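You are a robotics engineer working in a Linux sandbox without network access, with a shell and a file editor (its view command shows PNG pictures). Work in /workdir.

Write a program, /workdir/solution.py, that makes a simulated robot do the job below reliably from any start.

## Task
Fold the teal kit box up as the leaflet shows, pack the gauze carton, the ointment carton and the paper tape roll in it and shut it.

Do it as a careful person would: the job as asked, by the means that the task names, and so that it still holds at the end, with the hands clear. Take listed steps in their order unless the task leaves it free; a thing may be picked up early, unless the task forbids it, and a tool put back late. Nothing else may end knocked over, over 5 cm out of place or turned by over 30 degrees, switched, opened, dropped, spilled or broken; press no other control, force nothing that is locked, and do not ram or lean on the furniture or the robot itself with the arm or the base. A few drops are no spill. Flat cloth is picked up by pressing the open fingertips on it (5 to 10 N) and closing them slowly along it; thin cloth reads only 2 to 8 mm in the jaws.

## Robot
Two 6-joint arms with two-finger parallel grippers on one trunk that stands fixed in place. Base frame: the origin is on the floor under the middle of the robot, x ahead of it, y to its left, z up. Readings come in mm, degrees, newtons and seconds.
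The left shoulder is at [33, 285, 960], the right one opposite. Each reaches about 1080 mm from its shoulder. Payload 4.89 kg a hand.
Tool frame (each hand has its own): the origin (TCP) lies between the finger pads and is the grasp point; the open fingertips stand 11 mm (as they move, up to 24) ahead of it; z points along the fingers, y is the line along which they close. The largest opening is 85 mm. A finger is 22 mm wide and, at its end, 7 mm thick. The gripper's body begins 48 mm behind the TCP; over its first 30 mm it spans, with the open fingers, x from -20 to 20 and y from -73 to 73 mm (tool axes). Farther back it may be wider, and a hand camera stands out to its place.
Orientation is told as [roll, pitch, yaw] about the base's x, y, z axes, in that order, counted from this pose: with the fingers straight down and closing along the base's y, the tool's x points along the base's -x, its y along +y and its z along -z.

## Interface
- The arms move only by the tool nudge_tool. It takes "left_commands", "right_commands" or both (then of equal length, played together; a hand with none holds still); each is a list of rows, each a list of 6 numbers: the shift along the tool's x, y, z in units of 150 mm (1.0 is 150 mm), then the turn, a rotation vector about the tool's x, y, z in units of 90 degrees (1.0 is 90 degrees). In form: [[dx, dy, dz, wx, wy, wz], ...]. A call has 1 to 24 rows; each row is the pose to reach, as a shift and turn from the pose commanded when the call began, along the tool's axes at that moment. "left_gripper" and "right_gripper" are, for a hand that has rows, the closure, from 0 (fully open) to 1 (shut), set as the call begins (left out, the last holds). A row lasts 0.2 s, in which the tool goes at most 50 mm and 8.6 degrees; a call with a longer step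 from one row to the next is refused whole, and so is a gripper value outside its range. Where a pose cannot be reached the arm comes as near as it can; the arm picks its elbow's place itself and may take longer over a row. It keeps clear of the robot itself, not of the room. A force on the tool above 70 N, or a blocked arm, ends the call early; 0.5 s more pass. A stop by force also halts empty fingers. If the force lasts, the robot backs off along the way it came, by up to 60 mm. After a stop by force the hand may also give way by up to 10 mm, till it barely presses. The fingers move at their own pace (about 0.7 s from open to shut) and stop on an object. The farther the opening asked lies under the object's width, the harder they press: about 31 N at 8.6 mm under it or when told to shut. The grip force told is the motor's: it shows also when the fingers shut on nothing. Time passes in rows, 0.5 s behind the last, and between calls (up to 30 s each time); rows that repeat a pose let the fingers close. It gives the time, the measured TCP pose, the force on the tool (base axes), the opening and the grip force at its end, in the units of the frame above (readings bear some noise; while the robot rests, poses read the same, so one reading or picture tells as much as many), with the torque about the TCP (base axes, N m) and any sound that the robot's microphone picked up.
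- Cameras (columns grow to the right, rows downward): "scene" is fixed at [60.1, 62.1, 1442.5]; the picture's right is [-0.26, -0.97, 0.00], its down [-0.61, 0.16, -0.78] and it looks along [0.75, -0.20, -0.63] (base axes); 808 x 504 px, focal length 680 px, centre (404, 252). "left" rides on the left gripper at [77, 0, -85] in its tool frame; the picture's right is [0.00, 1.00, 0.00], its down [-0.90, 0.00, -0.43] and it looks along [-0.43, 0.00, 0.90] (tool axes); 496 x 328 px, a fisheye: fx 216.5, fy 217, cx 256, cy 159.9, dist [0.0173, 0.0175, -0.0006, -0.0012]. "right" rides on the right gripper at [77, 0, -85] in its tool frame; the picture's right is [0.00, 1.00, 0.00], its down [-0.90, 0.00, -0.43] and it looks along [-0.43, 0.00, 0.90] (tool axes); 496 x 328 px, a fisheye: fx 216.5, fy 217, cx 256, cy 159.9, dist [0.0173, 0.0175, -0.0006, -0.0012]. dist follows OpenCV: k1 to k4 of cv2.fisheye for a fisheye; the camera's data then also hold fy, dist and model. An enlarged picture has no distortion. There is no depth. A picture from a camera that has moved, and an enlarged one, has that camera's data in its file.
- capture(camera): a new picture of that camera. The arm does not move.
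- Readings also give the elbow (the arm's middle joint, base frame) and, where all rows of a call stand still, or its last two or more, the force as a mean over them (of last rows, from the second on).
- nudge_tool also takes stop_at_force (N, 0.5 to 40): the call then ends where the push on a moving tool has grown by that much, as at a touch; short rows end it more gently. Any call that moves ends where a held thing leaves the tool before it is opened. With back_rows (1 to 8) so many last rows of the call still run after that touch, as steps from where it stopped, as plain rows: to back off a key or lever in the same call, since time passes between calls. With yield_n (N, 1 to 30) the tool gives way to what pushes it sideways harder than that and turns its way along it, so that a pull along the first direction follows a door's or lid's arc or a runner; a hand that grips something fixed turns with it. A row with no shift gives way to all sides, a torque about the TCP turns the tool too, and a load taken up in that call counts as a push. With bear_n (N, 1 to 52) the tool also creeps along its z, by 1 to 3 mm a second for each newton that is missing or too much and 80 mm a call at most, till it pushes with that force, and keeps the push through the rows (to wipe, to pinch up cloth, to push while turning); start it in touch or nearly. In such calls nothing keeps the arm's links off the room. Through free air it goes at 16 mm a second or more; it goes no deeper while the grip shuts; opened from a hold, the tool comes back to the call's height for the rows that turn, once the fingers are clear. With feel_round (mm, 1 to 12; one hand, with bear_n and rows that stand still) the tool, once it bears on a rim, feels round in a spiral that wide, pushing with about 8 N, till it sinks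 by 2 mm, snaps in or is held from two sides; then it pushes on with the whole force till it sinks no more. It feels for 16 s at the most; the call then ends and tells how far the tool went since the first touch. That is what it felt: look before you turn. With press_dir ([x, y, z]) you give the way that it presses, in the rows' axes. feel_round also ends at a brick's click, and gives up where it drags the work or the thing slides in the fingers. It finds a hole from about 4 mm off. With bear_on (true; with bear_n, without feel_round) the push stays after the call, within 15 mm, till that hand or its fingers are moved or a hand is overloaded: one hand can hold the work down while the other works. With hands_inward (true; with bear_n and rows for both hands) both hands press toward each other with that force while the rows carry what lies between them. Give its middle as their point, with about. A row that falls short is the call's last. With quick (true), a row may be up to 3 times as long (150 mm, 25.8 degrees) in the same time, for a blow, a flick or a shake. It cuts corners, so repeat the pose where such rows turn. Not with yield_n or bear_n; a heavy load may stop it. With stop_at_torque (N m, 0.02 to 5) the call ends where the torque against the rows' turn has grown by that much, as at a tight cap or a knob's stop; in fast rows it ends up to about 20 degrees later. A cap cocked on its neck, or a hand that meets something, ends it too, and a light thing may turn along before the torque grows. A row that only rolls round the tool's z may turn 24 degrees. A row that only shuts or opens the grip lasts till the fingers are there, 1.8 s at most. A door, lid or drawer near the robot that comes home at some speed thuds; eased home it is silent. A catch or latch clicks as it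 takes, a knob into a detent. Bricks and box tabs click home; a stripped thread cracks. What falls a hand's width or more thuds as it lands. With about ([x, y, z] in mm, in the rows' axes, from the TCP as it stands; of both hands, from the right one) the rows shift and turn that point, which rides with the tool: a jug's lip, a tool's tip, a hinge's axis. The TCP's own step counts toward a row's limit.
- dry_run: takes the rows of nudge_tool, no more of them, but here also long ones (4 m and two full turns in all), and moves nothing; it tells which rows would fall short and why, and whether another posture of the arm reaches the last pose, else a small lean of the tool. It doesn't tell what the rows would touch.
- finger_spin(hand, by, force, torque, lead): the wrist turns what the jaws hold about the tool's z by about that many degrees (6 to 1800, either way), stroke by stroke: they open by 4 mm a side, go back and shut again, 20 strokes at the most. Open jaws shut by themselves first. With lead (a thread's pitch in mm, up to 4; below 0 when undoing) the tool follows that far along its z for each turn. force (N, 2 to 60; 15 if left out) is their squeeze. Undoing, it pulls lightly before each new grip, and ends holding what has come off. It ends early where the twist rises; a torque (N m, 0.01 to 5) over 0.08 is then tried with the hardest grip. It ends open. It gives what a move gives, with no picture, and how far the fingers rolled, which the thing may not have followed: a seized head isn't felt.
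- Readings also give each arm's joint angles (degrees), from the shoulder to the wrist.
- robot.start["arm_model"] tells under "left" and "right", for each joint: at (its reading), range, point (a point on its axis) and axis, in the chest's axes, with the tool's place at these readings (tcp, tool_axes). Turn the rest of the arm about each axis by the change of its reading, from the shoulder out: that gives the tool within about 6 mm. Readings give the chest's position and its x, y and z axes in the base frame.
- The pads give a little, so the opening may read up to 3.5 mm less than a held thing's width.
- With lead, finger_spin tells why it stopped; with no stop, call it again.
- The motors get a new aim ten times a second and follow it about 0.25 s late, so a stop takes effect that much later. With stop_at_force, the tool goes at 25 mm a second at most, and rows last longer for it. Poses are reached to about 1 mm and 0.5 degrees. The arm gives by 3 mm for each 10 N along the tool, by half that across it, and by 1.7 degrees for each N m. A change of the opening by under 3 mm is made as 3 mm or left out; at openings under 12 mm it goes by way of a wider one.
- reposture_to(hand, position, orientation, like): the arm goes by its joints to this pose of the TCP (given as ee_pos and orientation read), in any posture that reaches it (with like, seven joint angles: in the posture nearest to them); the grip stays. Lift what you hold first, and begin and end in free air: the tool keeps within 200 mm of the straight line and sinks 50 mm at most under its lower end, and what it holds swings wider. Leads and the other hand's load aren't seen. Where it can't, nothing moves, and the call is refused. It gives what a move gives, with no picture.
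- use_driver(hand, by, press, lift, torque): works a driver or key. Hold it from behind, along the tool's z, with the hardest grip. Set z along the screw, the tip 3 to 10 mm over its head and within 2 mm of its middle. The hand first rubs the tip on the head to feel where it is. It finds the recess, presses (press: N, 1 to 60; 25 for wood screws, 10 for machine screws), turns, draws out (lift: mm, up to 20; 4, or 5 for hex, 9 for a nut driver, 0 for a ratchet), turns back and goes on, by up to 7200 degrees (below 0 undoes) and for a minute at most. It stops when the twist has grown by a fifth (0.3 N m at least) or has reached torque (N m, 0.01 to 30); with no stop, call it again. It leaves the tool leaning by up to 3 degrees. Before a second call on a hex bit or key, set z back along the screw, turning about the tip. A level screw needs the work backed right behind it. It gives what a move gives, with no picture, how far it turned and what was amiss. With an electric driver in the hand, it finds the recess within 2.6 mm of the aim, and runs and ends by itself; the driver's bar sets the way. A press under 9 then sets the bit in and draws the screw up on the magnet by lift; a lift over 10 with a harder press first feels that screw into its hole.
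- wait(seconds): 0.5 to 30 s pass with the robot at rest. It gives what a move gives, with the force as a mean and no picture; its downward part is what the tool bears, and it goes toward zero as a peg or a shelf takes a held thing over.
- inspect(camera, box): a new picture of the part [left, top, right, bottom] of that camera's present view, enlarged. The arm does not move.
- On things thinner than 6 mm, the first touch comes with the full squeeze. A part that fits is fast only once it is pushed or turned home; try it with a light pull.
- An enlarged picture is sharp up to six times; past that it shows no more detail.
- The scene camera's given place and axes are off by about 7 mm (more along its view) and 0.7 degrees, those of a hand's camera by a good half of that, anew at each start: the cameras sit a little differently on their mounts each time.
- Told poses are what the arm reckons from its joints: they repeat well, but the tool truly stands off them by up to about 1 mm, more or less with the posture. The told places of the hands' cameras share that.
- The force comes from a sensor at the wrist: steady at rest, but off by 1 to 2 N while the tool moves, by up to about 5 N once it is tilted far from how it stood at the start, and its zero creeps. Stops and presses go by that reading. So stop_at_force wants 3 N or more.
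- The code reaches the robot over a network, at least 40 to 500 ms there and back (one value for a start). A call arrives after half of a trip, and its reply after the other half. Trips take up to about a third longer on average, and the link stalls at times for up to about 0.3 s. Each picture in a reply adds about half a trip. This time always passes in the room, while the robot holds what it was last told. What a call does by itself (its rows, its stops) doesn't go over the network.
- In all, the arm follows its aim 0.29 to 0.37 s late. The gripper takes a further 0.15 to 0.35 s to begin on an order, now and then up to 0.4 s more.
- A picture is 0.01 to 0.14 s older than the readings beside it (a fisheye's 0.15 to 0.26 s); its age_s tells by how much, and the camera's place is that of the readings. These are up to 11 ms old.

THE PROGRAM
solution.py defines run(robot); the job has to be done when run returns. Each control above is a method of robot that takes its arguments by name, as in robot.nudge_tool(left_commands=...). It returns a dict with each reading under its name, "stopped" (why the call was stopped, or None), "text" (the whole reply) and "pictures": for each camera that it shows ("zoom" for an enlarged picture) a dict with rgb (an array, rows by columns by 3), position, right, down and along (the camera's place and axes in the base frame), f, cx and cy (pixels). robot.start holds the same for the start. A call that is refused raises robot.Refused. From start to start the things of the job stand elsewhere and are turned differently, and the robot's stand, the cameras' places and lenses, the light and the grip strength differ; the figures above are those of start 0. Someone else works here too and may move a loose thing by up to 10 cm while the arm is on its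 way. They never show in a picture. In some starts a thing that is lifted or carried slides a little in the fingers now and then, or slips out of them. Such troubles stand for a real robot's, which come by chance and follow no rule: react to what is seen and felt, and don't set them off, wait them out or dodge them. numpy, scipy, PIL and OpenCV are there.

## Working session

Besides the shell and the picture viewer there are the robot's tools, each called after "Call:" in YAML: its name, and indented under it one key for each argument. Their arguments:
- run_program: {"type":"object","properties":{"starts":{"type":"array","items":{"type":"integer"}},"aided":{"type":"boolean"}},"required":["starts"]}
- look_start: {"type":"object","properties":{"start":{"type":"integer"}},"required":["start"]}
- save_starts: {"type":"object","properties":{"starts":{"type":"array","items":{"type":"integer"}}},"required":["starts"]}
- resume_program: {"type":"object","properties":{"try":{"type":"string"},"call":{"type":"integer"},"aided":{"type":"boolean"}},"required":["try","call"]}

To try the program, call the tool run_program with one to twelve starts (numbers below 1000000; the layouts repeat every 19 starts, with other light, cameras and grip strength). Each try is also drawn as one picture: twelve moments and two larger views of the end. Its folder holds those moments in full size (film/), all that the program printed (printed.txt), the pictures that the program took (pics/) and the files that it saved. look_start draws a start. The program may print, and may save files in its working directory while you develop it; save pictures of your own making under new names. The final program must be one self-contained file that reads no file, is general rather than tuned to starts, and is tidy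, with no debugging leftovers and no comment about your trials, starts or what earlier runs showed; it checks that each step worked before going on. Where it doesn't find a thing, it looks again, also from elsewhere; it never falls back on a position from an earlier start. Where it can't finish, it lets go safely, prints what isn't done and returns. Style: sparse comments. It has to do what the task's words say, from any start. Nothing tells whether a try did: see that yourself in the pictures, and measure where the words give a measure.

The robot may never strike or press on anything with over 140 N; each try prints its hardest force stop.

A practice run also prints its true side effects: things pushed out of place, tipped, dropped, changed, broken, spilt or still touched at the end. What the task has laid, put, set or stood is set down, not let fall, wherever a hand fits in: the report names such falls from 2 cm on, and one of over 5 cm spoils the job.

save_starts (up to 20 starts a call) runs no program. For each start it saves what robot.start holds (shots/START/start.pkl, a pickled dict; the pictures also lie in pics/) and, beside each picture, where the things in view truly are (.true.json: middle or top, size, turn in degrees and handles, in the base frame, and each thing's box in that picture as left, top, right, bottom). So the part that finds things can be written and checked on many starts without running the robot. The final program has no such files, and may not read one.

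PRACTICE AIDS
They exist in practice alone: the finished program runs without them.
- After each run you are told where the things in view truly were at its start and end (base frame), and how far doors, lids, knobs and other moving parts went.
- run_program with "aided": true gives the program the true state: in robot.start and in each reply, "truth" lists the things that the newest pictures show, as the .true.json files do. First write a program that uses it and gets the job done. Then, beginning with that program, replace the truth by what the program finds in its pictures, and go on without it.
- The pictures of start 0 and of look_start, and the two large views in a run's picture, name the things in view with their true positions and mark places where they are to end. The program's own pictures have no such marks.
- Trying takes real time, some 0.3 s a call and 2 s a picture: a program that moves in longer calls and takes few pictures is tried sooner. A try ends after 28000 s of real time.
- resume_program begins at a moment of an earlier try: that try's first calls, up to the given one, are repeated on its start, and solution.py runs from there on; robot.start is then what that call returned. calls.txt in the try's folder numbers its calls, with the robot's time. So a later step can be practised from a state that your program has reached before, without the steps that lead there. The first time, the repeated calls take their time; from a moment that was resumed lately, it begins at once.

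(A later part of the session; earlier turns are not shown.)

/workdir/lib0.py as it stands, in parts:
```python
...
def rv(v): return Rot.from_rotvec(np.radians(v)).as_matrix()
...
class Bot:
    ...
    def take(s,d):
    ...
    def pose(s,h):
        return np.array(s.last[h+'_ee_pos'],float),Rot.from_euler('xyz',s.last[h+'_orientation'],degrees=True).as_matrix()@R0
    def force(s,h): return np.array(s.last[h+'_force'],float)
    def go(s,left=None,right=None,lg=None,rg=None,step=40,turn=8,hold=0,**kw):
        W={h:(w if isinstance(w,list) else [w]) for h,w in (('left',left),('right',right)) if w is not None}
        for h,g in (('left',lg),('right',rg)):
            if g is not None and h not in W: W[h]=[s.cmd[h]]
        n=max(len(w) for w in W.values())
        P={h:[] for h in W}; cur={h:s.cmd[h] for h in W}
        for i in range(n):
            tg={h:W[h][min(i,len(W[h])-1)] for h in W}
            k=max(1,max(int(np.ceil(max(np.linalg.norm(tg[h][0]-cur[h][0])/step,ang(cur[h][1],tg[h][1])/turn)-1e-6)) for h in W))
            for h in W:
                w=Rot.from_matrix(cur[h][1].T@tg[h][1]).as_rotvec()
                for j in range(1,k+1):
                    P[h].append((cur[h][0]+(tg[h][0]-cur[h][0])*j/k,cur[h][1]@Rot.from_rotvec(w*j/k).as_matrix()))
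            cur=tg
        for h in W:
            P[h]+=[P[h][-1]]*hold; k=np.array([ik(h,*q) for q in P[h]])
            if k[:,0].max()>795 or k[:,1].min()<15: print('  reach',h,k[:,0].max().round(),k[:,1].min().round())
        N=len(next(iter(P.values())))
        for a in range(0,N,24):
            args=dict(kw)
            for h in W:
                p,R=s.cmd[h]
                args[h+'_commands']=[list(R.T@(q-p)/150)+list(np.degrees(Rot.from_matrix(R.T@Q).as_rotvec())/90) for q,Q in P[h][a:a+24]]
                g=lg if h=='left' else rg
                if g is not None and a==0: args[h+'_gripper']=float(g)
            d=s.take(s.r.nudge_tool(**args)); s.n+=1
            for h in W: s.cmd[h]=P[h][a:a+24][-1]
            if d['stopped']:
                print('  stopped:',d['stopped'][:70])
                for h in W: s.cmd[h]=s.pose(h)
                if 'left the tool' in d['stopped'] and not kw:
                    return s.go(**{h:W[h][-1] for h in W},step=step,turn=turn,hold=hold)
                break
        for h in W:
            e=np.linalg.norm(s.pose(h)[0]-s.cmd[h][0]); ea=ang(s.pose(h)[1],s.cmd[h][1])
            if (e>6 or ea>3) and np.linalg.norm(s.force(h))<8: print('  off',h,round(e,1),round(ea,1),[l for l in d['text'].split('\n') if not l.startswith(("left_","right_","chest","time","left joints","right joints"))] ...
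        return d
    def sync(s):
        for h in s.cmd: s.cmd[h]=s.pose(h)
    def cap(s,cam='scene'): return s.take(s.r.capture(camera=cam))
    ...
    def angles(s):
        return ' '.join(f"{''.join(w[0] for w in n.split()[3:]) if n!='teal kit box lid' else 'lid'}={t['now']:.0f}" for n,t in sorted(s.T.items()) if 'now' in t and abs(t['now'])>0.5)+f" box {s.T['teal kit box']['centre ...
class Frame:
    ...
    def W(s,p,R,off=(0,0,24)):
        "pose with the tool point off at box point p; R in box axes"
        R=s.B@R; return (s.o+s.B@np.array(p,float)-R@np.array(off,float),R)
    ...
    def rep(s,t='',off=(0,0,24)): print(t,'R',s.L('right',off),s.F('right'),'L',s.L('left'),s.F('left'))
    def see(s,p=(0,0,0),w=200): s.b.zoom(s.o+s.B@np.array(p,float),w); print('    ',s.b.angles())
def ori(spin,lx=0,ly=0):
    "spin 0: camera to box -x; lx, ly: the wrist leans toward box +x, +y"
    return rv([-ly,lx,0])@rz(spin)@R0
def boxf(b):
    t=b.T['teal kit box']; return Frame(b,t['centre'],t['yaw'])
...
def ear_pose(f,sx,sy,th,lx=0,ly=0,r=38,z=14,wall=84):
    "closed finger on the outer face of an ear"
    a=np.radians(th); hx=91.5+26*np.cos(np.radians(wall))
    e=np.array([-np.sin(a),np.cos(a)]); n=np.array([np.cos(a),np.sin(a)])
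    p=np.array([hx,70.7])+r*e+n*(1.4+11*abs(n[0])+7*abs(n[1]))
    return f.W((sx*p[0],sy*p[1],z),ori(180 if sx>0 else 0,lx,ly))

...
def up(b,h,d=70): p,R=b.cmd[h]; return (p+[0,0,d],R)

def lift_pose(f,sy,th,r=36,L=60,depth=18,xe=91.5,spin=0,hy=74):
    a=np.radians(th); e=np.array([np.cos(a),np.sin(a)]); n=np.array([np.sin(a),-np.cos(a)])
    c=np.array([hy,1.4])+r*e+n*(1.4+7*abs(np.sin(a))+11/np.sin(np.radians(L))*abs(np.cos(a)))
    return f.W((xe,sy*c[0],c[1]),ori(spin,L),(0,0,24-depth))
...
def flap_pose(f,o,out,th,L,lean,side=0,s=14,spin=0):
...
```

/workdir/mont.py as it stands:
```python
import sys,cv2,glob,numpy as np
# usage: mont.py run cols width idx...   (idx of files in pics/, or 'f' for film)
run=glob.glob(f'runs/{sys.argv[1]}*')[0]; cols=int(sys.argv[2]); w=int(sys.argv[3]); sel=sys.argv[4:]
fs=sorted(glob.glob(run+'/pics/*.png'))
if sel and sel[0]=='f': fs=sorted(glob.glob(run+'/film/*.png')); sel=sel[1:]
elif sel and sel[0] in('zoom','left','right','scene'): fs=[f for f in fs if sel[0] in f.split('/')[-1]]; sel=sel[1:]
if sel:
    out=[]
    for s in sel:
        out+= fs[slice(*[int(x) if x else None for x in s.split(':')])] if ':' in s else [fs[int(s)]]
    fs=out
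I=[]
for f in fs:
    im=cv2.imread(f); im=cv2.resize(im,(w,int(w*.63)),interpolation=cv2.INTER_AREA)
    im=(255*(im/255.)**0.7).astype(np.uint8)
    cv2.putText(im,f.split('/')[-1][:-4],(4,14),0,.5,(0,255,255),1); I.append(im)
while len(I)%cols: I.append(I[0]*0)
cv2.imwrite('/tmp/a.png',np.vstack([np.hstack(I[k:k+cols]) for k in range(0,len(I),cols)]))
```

Call:
resume_program:
  try: "023_start0"
  call: 188
  aided: true

```text
start 0: the program ran to its end; ended at 575 s after 59 calls; force stops 3, the hardest at 82 N; side effects: w kit on the floor; picture: runs/024_start0/film.png
truly, at the start (base frame, mm): teal kit box middle [728.0, -20.0, 741.0], turned -131.0 degrees; gauze carton middle [924.0, -357.0, 751.0], turned -38.0 degrees; teal kit box inside top [730.0, -21.0, 743.0], turned -131.0 degrees; ointment carton middle [1105.0, -297.0, 750.0], turned 153.0 degrees; paper tape roll middle [734.0, 243.0, 749.0], turned -72.0 degrees; teal kit box inner wall middle [613.0, 79.0, 741.0], turned to 0.0 degrees (shut 90.0, open 0.0); teal kit box left front ear middle [728.0, 132.0, 741.0], turned to -0.0 degrees (shut 90.0, open 0.0); teal kit box wall top middle [633.0, 62.0, 741.0], turned to -0.0 degrees (shut 90.0, open 0.0); teal kit box front wall middle [654.0, 44.0, 741.0], turned to -0.0 degrees (shut 90.0, open 0.0); teal kit box right back ear middle [727.0, -172.0, 741.0], turned to 0.0 degrees (shut 90.0, open 0.0); teal kit box right lid wing middle [807.0, -227.0, 741.0], turned to 0.0 degrees (shut 90.0, open 0.0); teal kit box left side middle [804.0, 67.0, 741.0], turned to 0.0 degrees (shut 90.0, open 0.0); teal kit box right side middle [653.0, -108.0, 741.0], turned to 0.0 degrees (shut 90.0, open 0.0); teal kit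 box right front ear middle [577.0, -43.0, 741.0], turned to -0.0 degrees (shut 90.0, open 0.0); teal kit box back wall middle [803.0, -84.0, 741.0], turned to -0.0 degrees (shut 90.0, open 0.0); teal kit box lid middle [873.0, -145.0, 741.0], turned to 0.0 degrees (shut 90.0, open 0.0)
truly, at the end (base frame, mm): teal kit box middle [672.0, -88.0, 1.0], turned -40.0 degrees; gauze carton middle [924.0, -357.0, 751.0], turned -38.0 degrees; ointment carton middle [1105.0, -297.0, 750.0], turned 153.0 degrees; paper tape roll middle [734.0, 243.0, 749.0], turned -72.0 degrees; leaflet middle [1019.0, 102.0, 873.0], turned -44.0 degrees
truly, parts that move: teal kit box inner wall turns from 90 (shut) to 0 (open) degrees: 0 at the start, 0 to 98.8 on the way, 98.8 at the end; teal kit box left front ear turns from 90 (shut) to 0 (open) degrees: -0 at the start, -0 to -0 on the way, -0 at the end; teal kit box wall top turns from 90 (shut) to 0 (open) degrees: -0 at the start, -0 to 88.6 on the way, 80.3 at the end; teal kit box front wall turns from 90 (shut) to 0 (open) degrees: -0 at the start, -0 to 90.6 on the way, 89.5 at the end; teal kit box right back ear turns from 90 (shut) to 0 (open) degrees: 0 at the start, 0 to 87.5 on the way, 79.7 at the end; teal kit box right lid wing turns from 90 (shut) to 0 (open) degrees: 0 at the start, -0.2 to 0 on the way, -0.1 at the end; teal kit box left side turns from 90 (shut) to 0 (open) degrees: 0 at the start, 0 to 89.1 on the way, 88.6 at the end; teal kit box right side turns from 90 (shut) to 0 (open) degrees: 0 at the start, 0 to 89.1 on the way, 88.6 at the end
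 194.5  49.6] [ 1.8 -0.4  0.6] L [-119.1  199.8   18. ] [-0.4 -0.1 -1.3]
     bw=19 fw=90 iw=99 lbe=81 llw=1 ls=89 lf=1 rbe=80 rfe=90 rs=89 wt=80 box [549.0, -3.0, 743.0] -136.0 t1
0 R [ 13.9 203.1  10.9] [ 2.9 -4.5 21.3] L [-119.   199.4   18. ] [-1.2 -0.2 -1.2]
     bw=17 fw=90 iw=99 lbe=81 llw=6 ls=89 lf=1 rbe=80 rfe=90 rs=89 wt=80 box [546.0, -10.0, 771.0] -135.0 t21
170 R [ 17.4 205.1   9.7] [14.6 -0.  19.2] L [-58.3 198.3  20.3] [-19.5  -2.5   1.9]
     bw=14 fw=90 iw=99 lbe=80 llw=96 ls=89 lf=1 rbe=80 rfe=90 rs=89 wt=80 box [517.0, -38.0, 759.0] -134.0 t17
  off left 7.7 0.3 ['stops so far: 1, the hardest at 70 N']
back R [ 15.9 205.1   7.8] [ 8.3  0.7 15.5] L [-106.6  199.4   27.9] [ 0.  -0.6 -1.5]
     bw=14 fw=90 iw=99 lbe=80 llw=60 ls=89 lf=1 rbe=80 rfe=90 rs=89 wt=80 box [520.0, -36.0, 760.0] -134.0 t14
  off left 7.5 0.2 ['stops so far: 1, the hardest at 70 N']
free R [ 15.  203.3  40.6] [2.4 0.3 0.3] L [-107.   199.9   97.7] [-0.1 -0.6 -1.4]
     bw=15 fw=90 iw=99 lbe=80 llw=59 ls=89 lid=-4 lf=1 rbe=80 rfe=90 rs=89 wt=80 box [503.0, -193.0, 610.0] -75.0 t42
  >> heard: thud
  off left 7.9 0.2 ['heard: thud', 'stops so far: 1, the hardest at 70 N']
  off left 7.5 0.0 ['stops so far: 1, the hardest at 70 N']
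  off left 7.5 0.0 ['stops so far: 1, the hardest at 70 N']
170 R [ 48.9 200.5  10.5] [ 0.  -0.3  0.2] L [-16.1 190.1   6.5] [-0.3 -0.4  0.4]
     bw=15 fw=90 iw=99 lbe=80 llw=59 ls=89 lid=-4 lf=1 rbe=80 rfe=90 rs=89 wt=80 box [672.0, -88.0, 1.0] -40.0 t0
back R [105.5 200.5  19.4] [-0.7 -2.1 -0.3] L [-15.9 190.    6.6] [-0.4 -0.6  0.4]
     bw=15 fw=90 iw=99 lbe=80 llw=59 ls=89 lid=-4 lf=1 rbe=80 rfe=90 rs=89 wt=80 box [672.0, -88.0, 1.0] -40.0 t0
  stopped: stopped in row 2 (right hand): the force on the tool passed its limit 
  stopped: stopped in row 4 (right hand): the force on the tool passed its limit 
flap up R [ 97.2 291.3   9.6] [-2.  -6.   6.4] L [-16.9 190.2   7. ] [-0.7 -0.5  0.3]
     bw=15 fw=90 iw=99 lbe=80 llw=59 ls=89 lid=-4 lf=1 rbe=80 rfe=90 rs=89 wt=80 box [672.0, -88.0, 1.0] -40.0 t0
  reach right 801.0 40.0
  reach right 797.0 74.0
175 R [ 36.3 222.8   6.8] [-0.9 -0.2  0.2] L [-16.5 190.2   6.9] [-0.6 -0.6  0.5]
     bw=15 fw=90 iw=99 lbe=80 llw=59 ls=89 lid=-4 lf=1 rbe=80 rfe=90 rs=89 wt=80 box [672.0, -88.0, 1.0] -40.0 t0
back R [ 37.3 281.9  22.1] [-1.4 -0.   0.1] L [-16.4 190.3   7. ] [-0.7 -0.7  0.3]
     bw=15 fw=90 iw=99 lbe=80 llw=59 ls=89 lid=-4 lf=1 rbe=80 rfe=90 rs=89 wt=80 box [672.0, -88.0, 1.0] -40.0 t0
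```

```bash
cd /workdir; tail -1 runs/024_start0/calls.txt; python3 mont.py 024 4 450 zoom -12:
```

```text
247 575.0 s inspect
```

View /tmp/a.png

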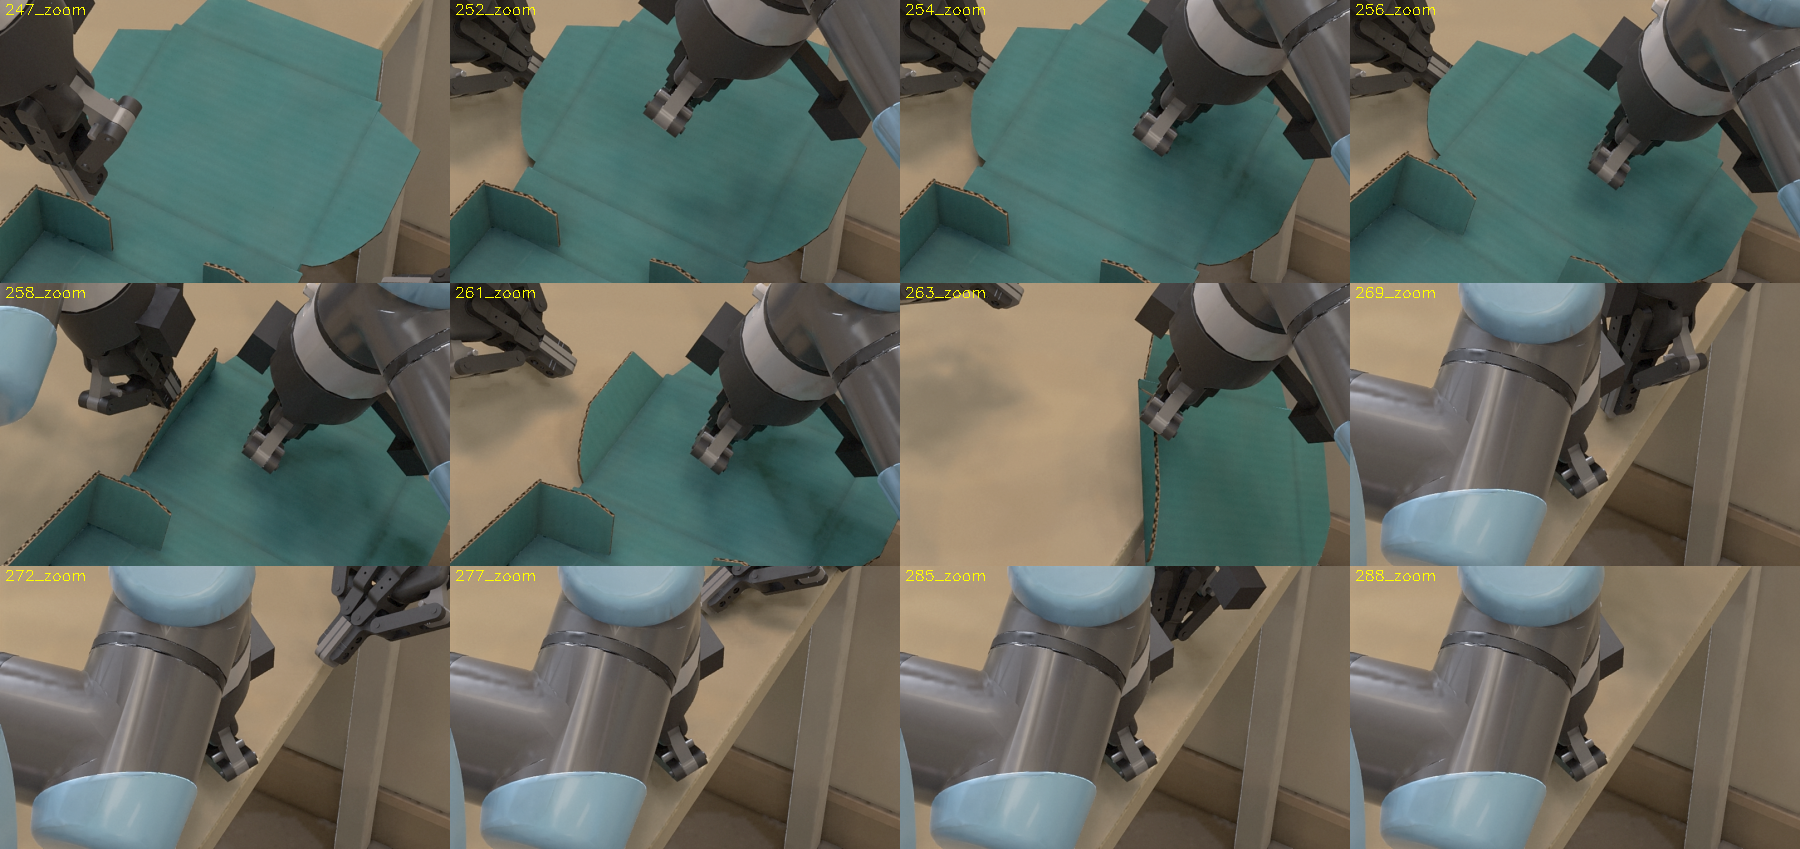

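```bash
cd /workdir; head -16 runs/024_start0/printed.txt | cut -c1-200; sed -n '189,215p' runs/024_start0/calls.txt | tr '\n' ';'
```

```text
moved R [ 16.2 203.5 102. ] [ 1.8 -0.2  0.3] L [  0.2 -70.6  84.6] [0.7 0.1 0.1]
     bw=8 fw=89 iw=92 lbe=81 llw=1 ls=89 lf=1 rbe=80 rfe=90 rs=89 wt=87 box [551.0, -6.0, 741.0] -134.0 t0
  stopped: stopped in row 15 (left hand): the force on the tool passed its limit 
91 R [ 76.3 100.7  20. ] [ 6.5  1.9 -0.3] L [-1.2  9.1  6.4] [-1.5 -2.2  3.7]
     bw=66 fw=90 iw=99 lbe=87 llw=1 ls=88 lf=1 rbe=87 rfe=90 rs=88 wt=80 box [551.0, -4.0, 742.0] -136.0 t0
  off left 7.7 0.1 ['stops so far: 1, the hardest at 70 N']
  off left 7.3 0.1 ['stops so far: 1, the hardest at 70 N']
rest R [151.5 113.1  33.8] [ 4.7 -0.6 -0.2] L [ -1.    9.8 155.3] [ 0.6 -0.6 -0.1]
     bw=21 fw=90 iw=99 lbe=81 llw=1 ls=89 lf=1 rbe=80 rfe=90 rs=89 wt=80 box [550.0, -3.0, 741.0] -136.0 t0
  off left 7.4 0.3 ['stops so far: 1, the hardest at 70 N']
  off left 7.3 0.3 ['stops so far: 1, the hardest at 70 N']
  off left 7.3 0.2 ['stops so far: 1, the hardest at 70 N']
under R [ 14.5 144.9 110.8] [2.  0.4 0.2] L [-119.   199.9   18.2] [-0.2 -0.2 -1.3]
     bw=21 fw=90 iw=99 lbe=81 llw=1 ls=89 lf=1 rbe=80 rfe=90 rs=89 wt=80 box [550.0, -3.0, 741.0] -136.0 t0
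20 R [ 14.4 194.5  49.6] [ 1.8 -0.4  0.6] L [-119.1  199.8   18. ] [-0.4 -0.1 -1.3]
     bw=19 fw=90 iw=99 lbe=81 llw=1 ls=89 lf=1 rbe=80 rfe=90 rs=89 wt=80 box [549.0, -3.0, 743.0] -136.0 t1
189 454.5 s nudge_tool;190 459.7 s nudge_tool;191 460.9 s nudge_tool;192 463.4 s nudge_tool;193 464.4 s nudge_tool;194 466.6 s nudge_tool;195 467.8 s nudge_tool;196 469.4 s nudge_tool;197 469.5 s capture;198 469.7 s inspect;199 472.9 s nudge_tool;200 474.3 s nudge_tool;201 475.7 s nudge_tool;202 479.2 s nudge_tool;203 479.3 s inspect;204 483.0 s wait;205 485.0 s nudge_tool;206 486.4 s nudge_tool;207 487.4 s nudge_tool;208 488.8 s nudge_tool;209 488.9 s inspect;210 492.1 s nudge_tool;211 493.9 s nudge_tool;212 495.1 s nudge_tool;213 495.2 s inspect;214 497.0 s nudge_tool;215 497.1 s inspect;
```

```bash
cd /workdir
python3 - <<'EOF'
s=open('lib0.py').read()
s=s.replace("        n=max(len(w) for w in W.values())\n","        for h in W:\n            if np.linalg.norm(s.force(h))<5.5 and np.linalg.norm(s.pose(h)[0]-s.cmd[h][0])>3: s.cmd[h]=s.pose(h)\n        n=max(len(w) for w in W.values())\n")
s=s.replace("                for h in W: s.cmd[h]=s.pose(h)\n","                for h in W: s.cmd[h]=s.pose(h)\n                if 'limit' in d['stopped']: s.cap(); print(s.angles()); raise SystemError('force')\n")
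open('lib0.py','w').write(s)
EOF
cat > exp/e8.py <<'EOF'
def run(robot):
    b=Bot(robot); f=Frame(b,(654,-87),-134); TO=(0,0,11)
    def S(t,p=(0,180,30),w=170): f.rep(t); f.see(p,w)
    b.go(left=up(b,'left',90),right=up(b,'right',50),hold=2); b.sync()
    RV=ori(180)
    b.go(left=f.W((0,-70.5,80),RV),lg=1-35/85)
    b.go(left=f.W((0,-70.5,15),RV)); b.go(lg=1,hold=4)
    f=Frame(b,(552,-6),-134.4)
    b.go(left=f.W((0,-70.5,15),RV),step=15)
    b.go(lg=1-35/85,hold=3); b.go(left=up(b,'left',70)); b.go(lg=1); S('moved'); f=boxf(b)
    RL=ori(180,-10,-25)
    b.go(left=f.W((0,-70.5,62),RL)); b.go(left=f.W((0,-70.5,47),RL))
    for sx in (1,-1):
        P=lambda t,**k: f.W(f.B.T@(ear_pose(f,sx,1,t,wall=89,**k)[0]-f.o)-[0,0,24],ori(180,0,15))
        b.go(right=P(55,z=80)); b.go(right=P(55))
        b.go(right=[P(t) for t in list(range(60,151,10))+[156]]); b.take(robot.wait(seconds=10))
        b.go(right=[P(t) for t in range(140,59,-15)])
        b.go(right=up(b,'right',70))
    S('ears'); f=boxf(b)
    RL=ori(90,-5,-10)
    P=lambda t,**k: lift_pose(f,1,t,spin=180,**k)
    b.go(left=up(b,'left',40))
    b.go(left=f.W((0,10,80),RL),right=f.W((190,110,90),ori(180,50))); b.go(left=f.W((0,10,15),RL),right=P(-12,depth=-50)); b.go(left=f.W((0,10,-2),RL),right=P(-12))
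    b.go(right=[P(t) for t in range(-5,46,10)]); S('45')
    b.go(right=[P(t) for t in range(50,91,10)]); S('90')
    b.go(right=[P(t) for t in range(70,19,-10)]); b.go(right=P(20,depth=-70)); S('rest'); f=boxf(b)
    def Q(th,x,R,r=130,off=0):
        a=np.radians(th); return f.W((x,74+r*np.cos(a)-(1.4+off)*np.sin(a),1.4+r*np.sin(a)+(1.4+off)*np.cos(a)),R,TO)
    R=ori(270,0,5)
    b.go(right=f.W((190,150,170),ori(200,30)),rg=0); b.go(right=Q(55,36,R,off=15))
    b.go(right=[Q(t,36,R,off=1) for t in range(45,-1,-5)])
    def saw(a,pre):
        Q=rv([0,a,0]); return f.W(np.array([50,0,0])+Q@[-14,204,2.8]-[0,0,pre],Q@R,TO)
    b.go(right=saw(0,3),hold=1); b.go(left=up(b,'left',20)); b.go(left=up(b,'left',90)); S('flat')
    ln=lambda t: float(np.interp(t,[80,170],[35,10]))
    A=lambda t: flap_pose(f,(-87.2,200),(-1,0),t,40,ln(t),20,s=12)
    p=A(42)
    b.go(left=(p[0]+f.B@[-50,-20,90],p[1]))
    b.go(right=saw(14,3),left=(p[0]+f.B@[-35,0,3],p[1]),turn=3)
    b.go(left=p,step=8); S('under')
    b.go(right=saw(-2,8),turn=3,hold=1); S('0')
    b.go(left=[A(t) for t in range(50,171,8)],hold=1); S('170')
    b.take(robot.wait(seconds=10))
    b.go(left=[A(t) for t in range(160,69,-10)]); S('back')
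    b.go(left=up(b,'left',70),right=up(b,'right',20)); b.go(right=up(b,'right',50)); S('free'); f=boxf(b)
    RH=ori(0,-15,-20)
    ln=lambda t: float(np.interp(t,[80,170],[45,15]))
    A=lambda t: flap_pose(f,(87.2,200),(1,0),t,40,ln(t),0,s=12)
    p=A(-12)
    b.go(right=(p[0]+f.B@[40,0,90],p[1]),left=f.W((-15,190,80),RH),rg=1)
    b.go(right=(p[0]+f.B@[40,0,0],p[1]),left=f.W((-15,190,15),RH))
    b.go(right=p,left=f.W((-15,190,-1),RH))
    b.go(right=[A(t) for t in range(-6,171,8)],hold=1); S('170')
    b.take(robot.wait(seconds=10))
    b.go(right=[A(t) for t in range(160,69,-10)]); S('back')
EOF
cat lib0.py exp/e8.py > solution.py
```

```text
(no output)
```

Call:
resume_program:
  try: "022_start0"
  call: 156
  aided: true

```text
start 0: the program ran to its end; ended at 532 s after 66 calls; force stops 0; side effects: w kit lid is still touched; picture: runs/025_start0/film.png
truly, at the start (base frame, mm): teal kit box middle [728.0, -20.0, 741.0], turned -131.0 degrees; gauze carton middle [924.0, -357.0, 751.0], turned -38.0 degrees; teal kit box inside top [730.0, -21.0, 743.0], turned -131.0 degrees; ointment carton middle [1105.0, -297.0, 750.0], turned 153.0 degrees; paper tape roll middle [734.0, 243.0, 749.0], turned -72.0 degrees; teal kit box inner wall middle [613.0, 79.0, 741.0], turned to 0.0 degrees (shut 90.0, open 0.0); teal kit box left front ear middle [728.0, 132.0, 741.0], turned to -0.0 degrees (shut 90.0, open 0.0); teal kit box wall top middle [633.0, 62.0, 741.0], turned to -0.0 degrees (shut 90.0, open 0.0); teal kit box front wall middle [654.0, 44.0, 741.0], turned to -0.0 degrees (shut 90.0, open 0.0); teal kit box right back ear middle [727.0, -172.0, 741.0], turned to 0.0 degrees (shut 90.0, open 0.0); teal kit box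 right lid wing middle [807.0, -227.0, 741.0], turned to 0.0 degrees (shut 90.0, open 0.0); teal kit box left side middle [804.0, 67.0, 741.0], turned to 0.0 degrees (shut 90.0, open 0.0); teal kit box right side middle [653.0, -108.0, 741.0], turned to 0.0 degrees (shut 90.0, open 0.0); teal kit box right front ear middle [577.0, -43.0, 741.0], turned to -0.0 degrees (shut 90.0, open 0.0); teal kit box back wall middle [803.0, -84.0, 741.0], turned to -0.0 degrees (shut 90.0, open 0.0); teal kit box lid middle [873.0, -145.0, 741.0], turned to 0.0 degrees (shut 90.0, open 0.0)
truly, at the end (base frame, mm): teal kit box middle [550.0, -9.0, 750.0], turned -136.0 degrees; gauze carton middle [924.0, -357.0, 751.0], turned -38.0 degrees; teal kit box inside top [551.0, -11.0, 752.0], turned -136.0 degrees; ointment carton middle [1105.0, -297.0, 750.0], turned 153.0 degrees; teal kit box lid middle [682.0, -147.0, 741.0], turned to 0.0 degrees (shut 90.0, open 0.0); teal kit box right lid wing middle [623.0, -207.0, 759.0], turned to 100.5 degrees (shut 90.0, open 0.0); teal kit box left lid wing middle [744.0, -92.0, 759.0], turned to 101.8 degrees (shut 90.0, open 0.0); teal kit box back wall middle [617.0, -80.0, 741.0], turned to 6.8 degrees (shut 90.0, open 0.0); teal kit box lid flap middle [743.0, -211.0, 742.0], turned to 0.8 degrees (shut 90.0, open 0.0); teal kit box left back ear middle [647.0, -17.0, 766.0], turned to 90.0 degrees (shut 90.0, open 0.0); teal kit box right back ear middle [552.0, -106.0, 766.0], turned to 93.5 degrees (shut 90.0, open 0.0); teal kit box left side middle [618.0, 52.0, 774.0], turned to 89.1 degrees (shut 90.0, open 0.0); teal kit box right side middle [485.0, -75.0, 774.0], turned to 89.1 degrees (shut 90.0, open 0.0); teal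 kit box inner wall middle [506.0, 37.0, 783.0], turned to 91.6 degrees (shut 90.0, open 0.0); teal kit box wall top middle [505.0, 37.0, 807.0], turned to 87.6 degrees (shut 90.0, open 0.0); teal kit box front wall middle [501.0, 42.0, 783.0], turned to 89.4 degrees (shut 90.0, open 0.0)
truly, parts that move: teal kit box inner wall turns from 90 (shut) to 0 (open) degrees: 0 at the start, 0 to 92.1 on the way, 91.6 at the end; teal kit box left front ear turns from 90 (shut) to 0 (open) degrees: -0 at the start, -0 to -0 on the way, -0 at the end; teal kit box wall top turns from 90 (shut) to 0 (open) degrees: -0 at the start, -0 to 88.6 on the way, 87.6 at the end; teal kit box front wall turns from 90 (shut) to 0 (open) degrees: -0 at the start, -0 to 89.7 on the way, 89.4 at the end; teal kit box right back ear turns from 90 (shut) to 0 (open) degrees: 0 at the start, 0 to 157 on the way, 93.5 at the end; teal kit box right lid wing turns from 90 (shut) to 0 (open) degrees: 0 at the start, 0 to 167.8 on the way, 100.5 at the end; teal kit box left side turns from 90 (shut) to 0 (open) degrees: 0 at the start, 0 to 89.1 on the way, 89.1 at the end; teal kit box right side turns from 90 (shut) to 0 (open) degrees: 0 at the start, 0 to 89.1 on the way, 89.1 at the end
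 [  0.5 -70.5  84.8] [-0.1  0.4 -0.4]
     bw=4 fw=89 iw=92 lbe=81 ls=89 lid=-1 lf=1 rbe=80 rfe=90 rs=89 wt=88 box [552.0, -7.0, 741.0] -135.0 t0
ears R [-62.9  97.4  83.7] [-0.6 -0.8 -0.2] L [ -0.4 -69.3  53.5] [ 0.7 -1.8 14.3]
     bw=4 fw=90 iw=92 lbe=90 ls=89 lid=-1 lf=1 rbe=94 rfe=90 rs=89 wt=88 box [552.0, -7.0, 741.0] -135.0 t0
45 R [ 76.  109.8   6.8] [ 5.9  0.6 -3.5] L [-0.  10.9  4.8] [-0.  -2.  15.9]
     bw=46 fw=89 iw=92 lbe=90 ls=89 lid=-1 lf=1 rbe=94 rfe=90 rs=89 wt=88 box [553.0, -7.0, 741.0] -134.0 t0
90 R [76.4 84.  28.4] [ 7.   6.9 -2.7] L [0.  9.5 4.5] [-0.4 -6.5 16.9]
     bw=91 fw=89 iw=92 lbe=91 ls=89 lf=1 rbe=94 rfe=90 rs=89 wt=88 box [551.0, -5.0, 741.0] -137.0 t0
rest R [152.  112.4  34.2] [ 4.4 -0.7  0.1] L [0.  9.7 4.5] [-0.6 -6.  16.6]
     bw=35 fw=89 iw=92 lbe=90 ls=89 lf=1 rbe=94 rfe=90 rs=89 wt=88 box [551.0, -5.0, 741.0] -137.0 t0
flat R [ 35.2 202.2  -9.2] [ 1.6 -1.6 11.3] L [  0.4  11.8 108. ] [ 0.   0.  -0.6]
     bw=4 fw=89 iw=92 lbe=90 ls=89 lf=1 rbe=94 rfe=90 rs=89 wt=88 box [552.0, -5.0, 747.0] -137.0 t4
under R [ 32.9 202.3  -9. ] [ 0.7 -1.2  3.2] L [-119.8  200.5   11.6] [-0.3 -0.4 -1.1]
     bw=4 fw=89 iw=92 lbe=90 ls=89 lf=1 rbe=94 rfe=90 rs=89 wt=88 box [550.0, -7.0, 756.0] -137.0 t15
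0 R [ 31.7 203.2 -10.6] [-3.7 -3.2 18.6] L [-120.2  200.3   10.4] [-2.5 -0.2 -1.1]
     bw=5 fw=89 iw=92 lbe=90 llw=32 ls=89 lf=1 rbe=94 rfe=90 rs=89 wt=88 box [549.0, -9.0, 750.0] -137.0 t6
170 R [ 33.5 203.4 -10.9] [-1.2 -1.3 17.8] L [-49.1 200.5  11.3] [-1.  -0.3  2.4]
     bw=5 fw=89 iw=92 lbe=90 llw=169 ls=89 lf=1 rbe=94 rfe=90 rs=89 wt=88 box [549.0, -9.0, 748.0] -136.0 t5
back R [ 33.5 203.4 -10.9] [-1.1 -1.3 18.1] L [-106.4  199.7   21.3] [ 0.  -0.6 -1.1]
     bw=5 fw=89 iw=92 lbe=90 llw=102 ls=89 lf=1 rbe=94 rfe=90 rs=89 wt=88 box [549.0, -9.0, 748.0] -136.0 t5
  stopped: stopped in row 2 (right hand): the held thing left the tool; the comma
free R [ 36.6 203.   51.4] [-0.8 -0.2  0.1] L [-107.1  200.    90.8] [ 0.2 -0.6 -1.7]
     bw=6 fw=89 iw=92 lbe=90 llw=102 ls=89 lf=1 rbe=94 rfe=90 rs=89 wt=88 box [549.0, -9.0, 741.0] -136.0 t0
170 R [ 49.8 199.4  12.4] [3.5 0.1 3.5] L [-15.6 190.3   5.9] [ 0.3 -3.5 13.4]
     bw=7 fw=89 iw=92 lbe=90 llw=102 ls=89 lf=1 rbe=94 rfe=90 rlw=167 rs=89 wt=88 box [550.0, -9.0, 750.0] -136.0 t7
back R [106.3 199.6  20.3] [ 3.3 -0.5  0.5] L [-15.6 190.3   5.9] [-0.1 -3.6 13.3]
     bw=7 fw=89 iw=92 lbe=90 llw=102 ls=89 lf=1 rbe=94 rfe=90 rlw=100 rs=89 wt=88 box [550.0, -9.0, 750.0] -136.0 t7
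```

```bash
cd /workdir; tail -1 runs/025_start0/calls.txt; cat > exp/e9.py <<'EOF'
def run(robot):
    b=Bot(robot); f=Frame(b,(550,-9),-136); TO=(0,0,11)
    def S(t,p=(0,180,30),w=170): f.rep(t); f.see(p,w)
    P=lambda t,**k: lift_pose(f,1,t,r=27,xe=75,hy=260,spin=180,**k)
    b.go(right=f.W((170,290,60),ori(180,50))); b.go(right=P(-15,depth=-40)); b.go(right=P(-15,depth=13))
    b.go(right=[P(t,depth=13) for t in range(-5,106,10)]); S('flap up')
    b.go(right=P(40,depth=13)); b.go(right=P(40,depth=-40)); b.go(right=up(b,'right',60))
    ln=lambda t: float(np.interp(t,[80,170],[20,10]))
    A=lambda t: flap_pose(f,(35,260),(0,1),t,40,ln(t),20,s=12,spin=180)
    p=A(45); b.go(right=(p[0]+f.B@[0,25,60],p[1])); b.go(right=(p[0]+f.B@[0,25,0],p[1]))
    b.go(right=[A(t) for t in range(45,176,8)],hold=1); S('175')
    b.take(robot.wait(seconds=10))
    b.go(right=[A(t) for t in range(160,69,-10)]); b.go(right=up(b,'right',70),left=up(b,'left',20)); b.go(left=up(b,'left',90),hold=1); b.sync(); S('back')
    f=boxf(b)
    RL=ori(270,0,-12)
    fin=np.array([[x,y,z] for x in (-11,11) for y in (-7,7) for z in np.arange(-10,24.1,2)])
    def C(bw,ld,s=95,x=66,gap=0):
        a=np.radians(bw); c=np.radians(bw+ld); h=np.array([0,74+48*np.cos(a),1.4+48*np.sin(a)])
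        e=np.array([0,np.cos(c),np.sin(c)]); n=np.array([0,np.sin(c),-np.cos(c)])
        R=ori(180,60); Q=(fin-[0,0,24])@R.T+[x,0,0]; Q=Q[Q[:,0]<88.6]
        return f.W(h+s*e+n*(1.4+gap-(Q@n).min())+[x,0,0],R)
    p=C(-5,0,s=-10,x=74)
    b.go(left=f.W((0,-80,90),RL),right=f.W((190,110,90),ori(180,50)))
    b.go(left=f.W((0,-80,60),RL),right=(p[0]+f.B@[60,0,0],p[1]))
    b.go(left=f.W((0,-80,45),RL),right=p); S('hold',(0,40,60),200)
    b.go(right=[C(t,0,s=np.interp(t,[20,70],[-10,95]),x=np.interp(t,[20,70],[74,66])) for t in range(0,91,6)]); S('bw90',(0,40,60),200)
    c=0
    for ld in (40,55,72,82,90):
        b.go(right=[C(90,t) for t in np.linspace(c,ld,8)],hold=1); S(ld,(0,0,60),170); c=ld
    b.go(right=C(90,90,gap=-4),hold=2); S('press',(0,0,60),170)
    b.go(right=C(90,70),left=up(b,'left',60),step=5); S('free',(0,0,60),170)
    b.go(right=C(90,20)); b.take(robot.wait(seconds=10)); S('later',(0,0,60),170)
EOF
cat lib0.py exp/e9.py > solution.py
```

```text
222 532.0 s inspect
```

Call:
resume_program:
  try: "025_start0"
  call: 222
  aided: true

```text
start 0: the program ran to its end; ended at 611 s after 41 calls; force stops 0; side effects: none; picture: runs/026_start0/film.png
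truly, at the start (base frame, mm): teal kit box middle [728.0, -20.0, 741.0], turned -131.0 degrees; gauze carton middle [924.0, -357.0, 751.0], turned -38.0 degrees; teal kit box inside top [730.0, -21.0, 743.0], turned -131.0 degrees; ointment carton middle [1105.0, -297.0, 750.0], turned 153.0 degrees; paper tape roll middle [734.0, 243.0, 749.0], turned -72.0 degrees; teal kit box inner wall middle [613.0, 79.0, 741.0], turned to 0.0 degrees (shut 90.0, open 0.0); teal kit box left front ear middle [728.0, 132.0, 741.0], turned to -0.0 degrees (shut 90.0, open 0.0); teal kit box wall top middle [633.0, 62.0, 741.0], turned to -0.0 degrees (shut 90.0, open 0.0); teal kit box front wall middle [654.0, 44.0, 741.0], turned to -0.0 degrees (shut 90.0, open 0.0); teal kit box right back ear middle [727.0, -172.0, 741.0], turned to 0.0 degrees (shut 90.0, open 0.0); teal kit box right lid wing middle [807.0, -227.0, 741.0], turned to 0.0 degrees (shut 90.0, open 0.0); teal kit box left side middle [804.0, 67.0, 741.0], turned to 0.0 degrees (shut 90.0, open 0.0); teal kit box right side middle [653.0, -108.0, 741.0], turned to 0.0 degrees (shut 90.0, open 0.0); teal kit box right front ear middle [577.0, -43.0, 741.0], turned to -0.0 degrees (shut 90.0, open 0.0); teal kit box back wall middle [803.0, -84.0, 741.0], turned to -0.0 degrees (shut 90.0, open 0.0); teal kit box lid middle [873.0, -145.0, 741.0], turned to 0.0 degrees (shut 90.0, open 0.0)
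truly, at the end (base frame, mm): teal kit box middle [562.0, 15.0, 741.0], turned -136.0 degrees; gauze carton middle [924.0, -357.0, 751.0], turned -38.0 degrees; teal kit box inside top [563.0, 13.0, 743.0], turned -136.0 degrees; ointment carton middle [1105.0, -297.0, 750.0], turned 153.0 degrees; paper tape roll middle [734.0, 243.0, 749.0], turned -72.0 degrees; teal kit box wall top middle [512.0, 65.0, 790.0], turned to 87.6 degrees (shut 90.0, open 0.0); teal kit box inner wall middle [515.0, 63.0, 766.0], turned to 91.6 degrees (shut 90.0, open 0.0); teal kit box front wall middle [510.0, 68.0, 766.0], turned to 89.4 degrees (shut 90.0, open 0.0); teal kit box right side middle [496.0, -50.0, 766.0], turned to 89.1 degrees (shut 90.0, open 0.0); teal kit box right back ear middle [564.0, -80.0, 766.0], turned to 93.4 degrees (shut 90.0, open 0.0); teal kit box right front ear middle [468.0, 22.0, 766.0], turned to 89.6 degrees (shut 90.0, open 0.0); teal kit box left back ear middle [658.0, 9.0, 766.0], turned to 90.0 degrees (shut 90.0, open 0.0); teal kit box left side middle [628.0, 79.0, 766.0], turned to 89.1 degrees (shut 90.0, open 0.0); teal kit box back wall middle [630.0, -55.0, 747.0], turned to 13.7 degrees (shut 90.0, open 0.0); teal kit box right lid wing middle [633.0, -178.0, 787.0], turned to 100.5 degrees (shut 90.0, open 0.0); teal kit box lid middle [693.0, -120.0, 769.0], turned to -0.4 degrees (shut 90.0, open 0.0)
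truly, parts that move: teal kit box inner wall turns from 90 (shut) to 0 (open) degrees: 0 at the start, 0 to 92.1 on the way, 91.6 at the end; teal kit box left front ear turns from 90 (shut) to 0 (open) degrees: -0 at the start, -0 to -0 on the way, -0 at the end; teal kit box wall top turns from 90 (shut) to 0 (open) degrees: -0 at the start, -0 to 88.6 on the way, 87.6 at the end; teal kit box front wall turns from 90 (shut) to 0 (open) degrees: -0 at the start, -0 to 89.7 on the way, 89.4 at the end; teal kit box right back ear turns from 90 (shut) to 0 (open) degrees: 0 at the start, 0 to 157 on the way, 93.4 at the end; teal kit box right lid wing turns from 90 (shut) to 0 (open) degrees: 0 at the start, 0 to 167.8 on the way, 100.5 at the end; teal kit box left side turns from 90 (shut) to 0 (open) degrees: 0 at the start, 0 to 89.1 on the way, 89.1 at the end; teal kit box right side turns from 90 (shut) to 0 (open) degrees: 0 at the start, 0 to 89.1 on the way, 89.1 at the end
ght 91.6 22.5 ['left hand out of reach, approached as far as the arm can: row 1 (row 1: joint 6 at its end (1 is at the shoulder); short by 23.0 mm and 7.0 degrees)']
hold R [126.8 142.2  41.9] [ 3.3 -0.2  0.8] L [-1.6  0.4 95.1] [ 0.3 -0.5  0.1]
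     bw=7 fw=89 iw=92 lbe=90 llw=102 ls=89 lf=100 rbe=94 rfe=90 rlw=100 rs=89 wt=88 box [555.0, 0.0, 741.0] -139.0 t0
bw90 R [ 65.9  81.7 145.1] [ 4.7 -0.1  0.5] L [-1.3  0.4 95.2] [ 0.2 -0.6 -0.3]
     bw=14 fw=89 iw=92 lbe=90 llw=102 ls=89 lf=100 rbe=93 rfe=90 rlw=100 rs=89 wt=88 box [562.0, 15.0, 741.0] -136.0 t0
40 R [ 66.3  22.3 130.7] [4.7 0.1 0.5] L [-1.4  0.5 95.2] [ 0.2 -0.5 -0.3]
     bw=14 fw=89 iw=92 lbe=90 llw=102 ls=89 lf=100 rbe=93 rfe=90 rlw=100 rs=89 wt=88 box [562.0, 15.0, 741.0] -136.0 t0
55 R [ 65.4   3.7 115.1] [ 4.8 -0.   0.4] L [-1.4  0.5 95.2] [ 0.2 -0.3 -0.3]
     bw=14 fw=89 iw=92 lbe=90 llw=102 ls=89 lf=100 rbe=93 rfe=90 rlw=100 rs=89 wt=88 box [562.0, 15.0, 741.0] -136.0 t0
72 R [ 66.2 -13.2  91.1] [ 4.8 -0.1  0.6] L [-1.4  0.5 95.2] [ 0.4 -0.5 -0.3]
     bw=14 fw=89 iw=92 lbe=90 llw=102 ls=89 lf=100 rbe=93 rfe=90 rlw=100 rs=89 wt=88 box [562.0, 15.0, 741.0] -136.0 t0
82 R [ 65.9 -18.8  74.8] [ 4.5 -0.2  0.6] L [-1.4  0.5 95.2] [ 0.3 -0.4 -0.4]
     bw=14 fw=89 iw=92 lbe=90 llw=102 ls=89 lf=100 rbe=93 rfe=90 rlw=100 rs=89 wt=88 box [562.0, 15.0, 741.0] -136.0 t0
90 R [ 66.3 -21.4  60.5] [ 4.7 -0.1  0.4] L [-1.4  0.5 95.2] [ 0.2 -0.5 -0.4]
     bw=14 fw=89 iw=92 lbe=90 llw=102 ls=89 lf=100 rbe=93 rfe=90 rlw=100 rs=89 wt=88 box [562.0, 15.0, 741.0] -136.0 t0
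press R [ 66.2 -21.7  56.5] [ 4.7 -0.1  1.2] L [-1.4  0.5 95.2] [ 0.4 -0.3 -0.3]
     bw=14 fw=89 iw=92 lbe=90 llw=102 ls=89 lf=100 rbe=93 rfe=90 rlw=100 rs=89 wt=88 box [562.0, 15.0, 742.0] -136.0 t0
  off left 80.5 29.1 ['left hand out of reach, approached as far as the arm can: row 1 (row 1: joint 6 at its end (1 is at the shoulder); short by 4.0 mm and 2.0 degrees)']
  off right 36.7 0.5 ['left hand out of reach, approached as far as the arm can: row 1 (row 1: joint 6 at its end (1 is at the shoulder); short by 4.0 mm and 2.0 degrees)']
free R [ 65.9 -20.8  58.6] [ 4.8 -0.2  0.2] L [-0.7 -0.2 95.2] [ 0.3 -0.8 -0.4]
     bw=14 fw=89 iw=92 lbe=90 llw=102 ls=89 lf=100 rbe=93 rfe=90 rlw=100 rs=89 wt=88 box [562.0, 15.0, 741.0] -136.0 t0
later R [ 66.   52.  142.5] [ 4.5 -0.1  0.2] L [-0.6 -0.1 95.1] [ 0.  -0.6 -0.2]
     bw=14 fw=89 iw=92 lbe=90 llw=102 ls=89 lf=100 rbe=93 rfe=90 rlw=100 rs=89 wt=88 box [562.0, 15.0, 741.0] -136.0 t0
```

```bash
cd /workdir; tail -1 runs/026_start0/calls.txt; python3 mont.py 026 4 450 zoom -12:
```

```text
263 610.6 s inspect
```

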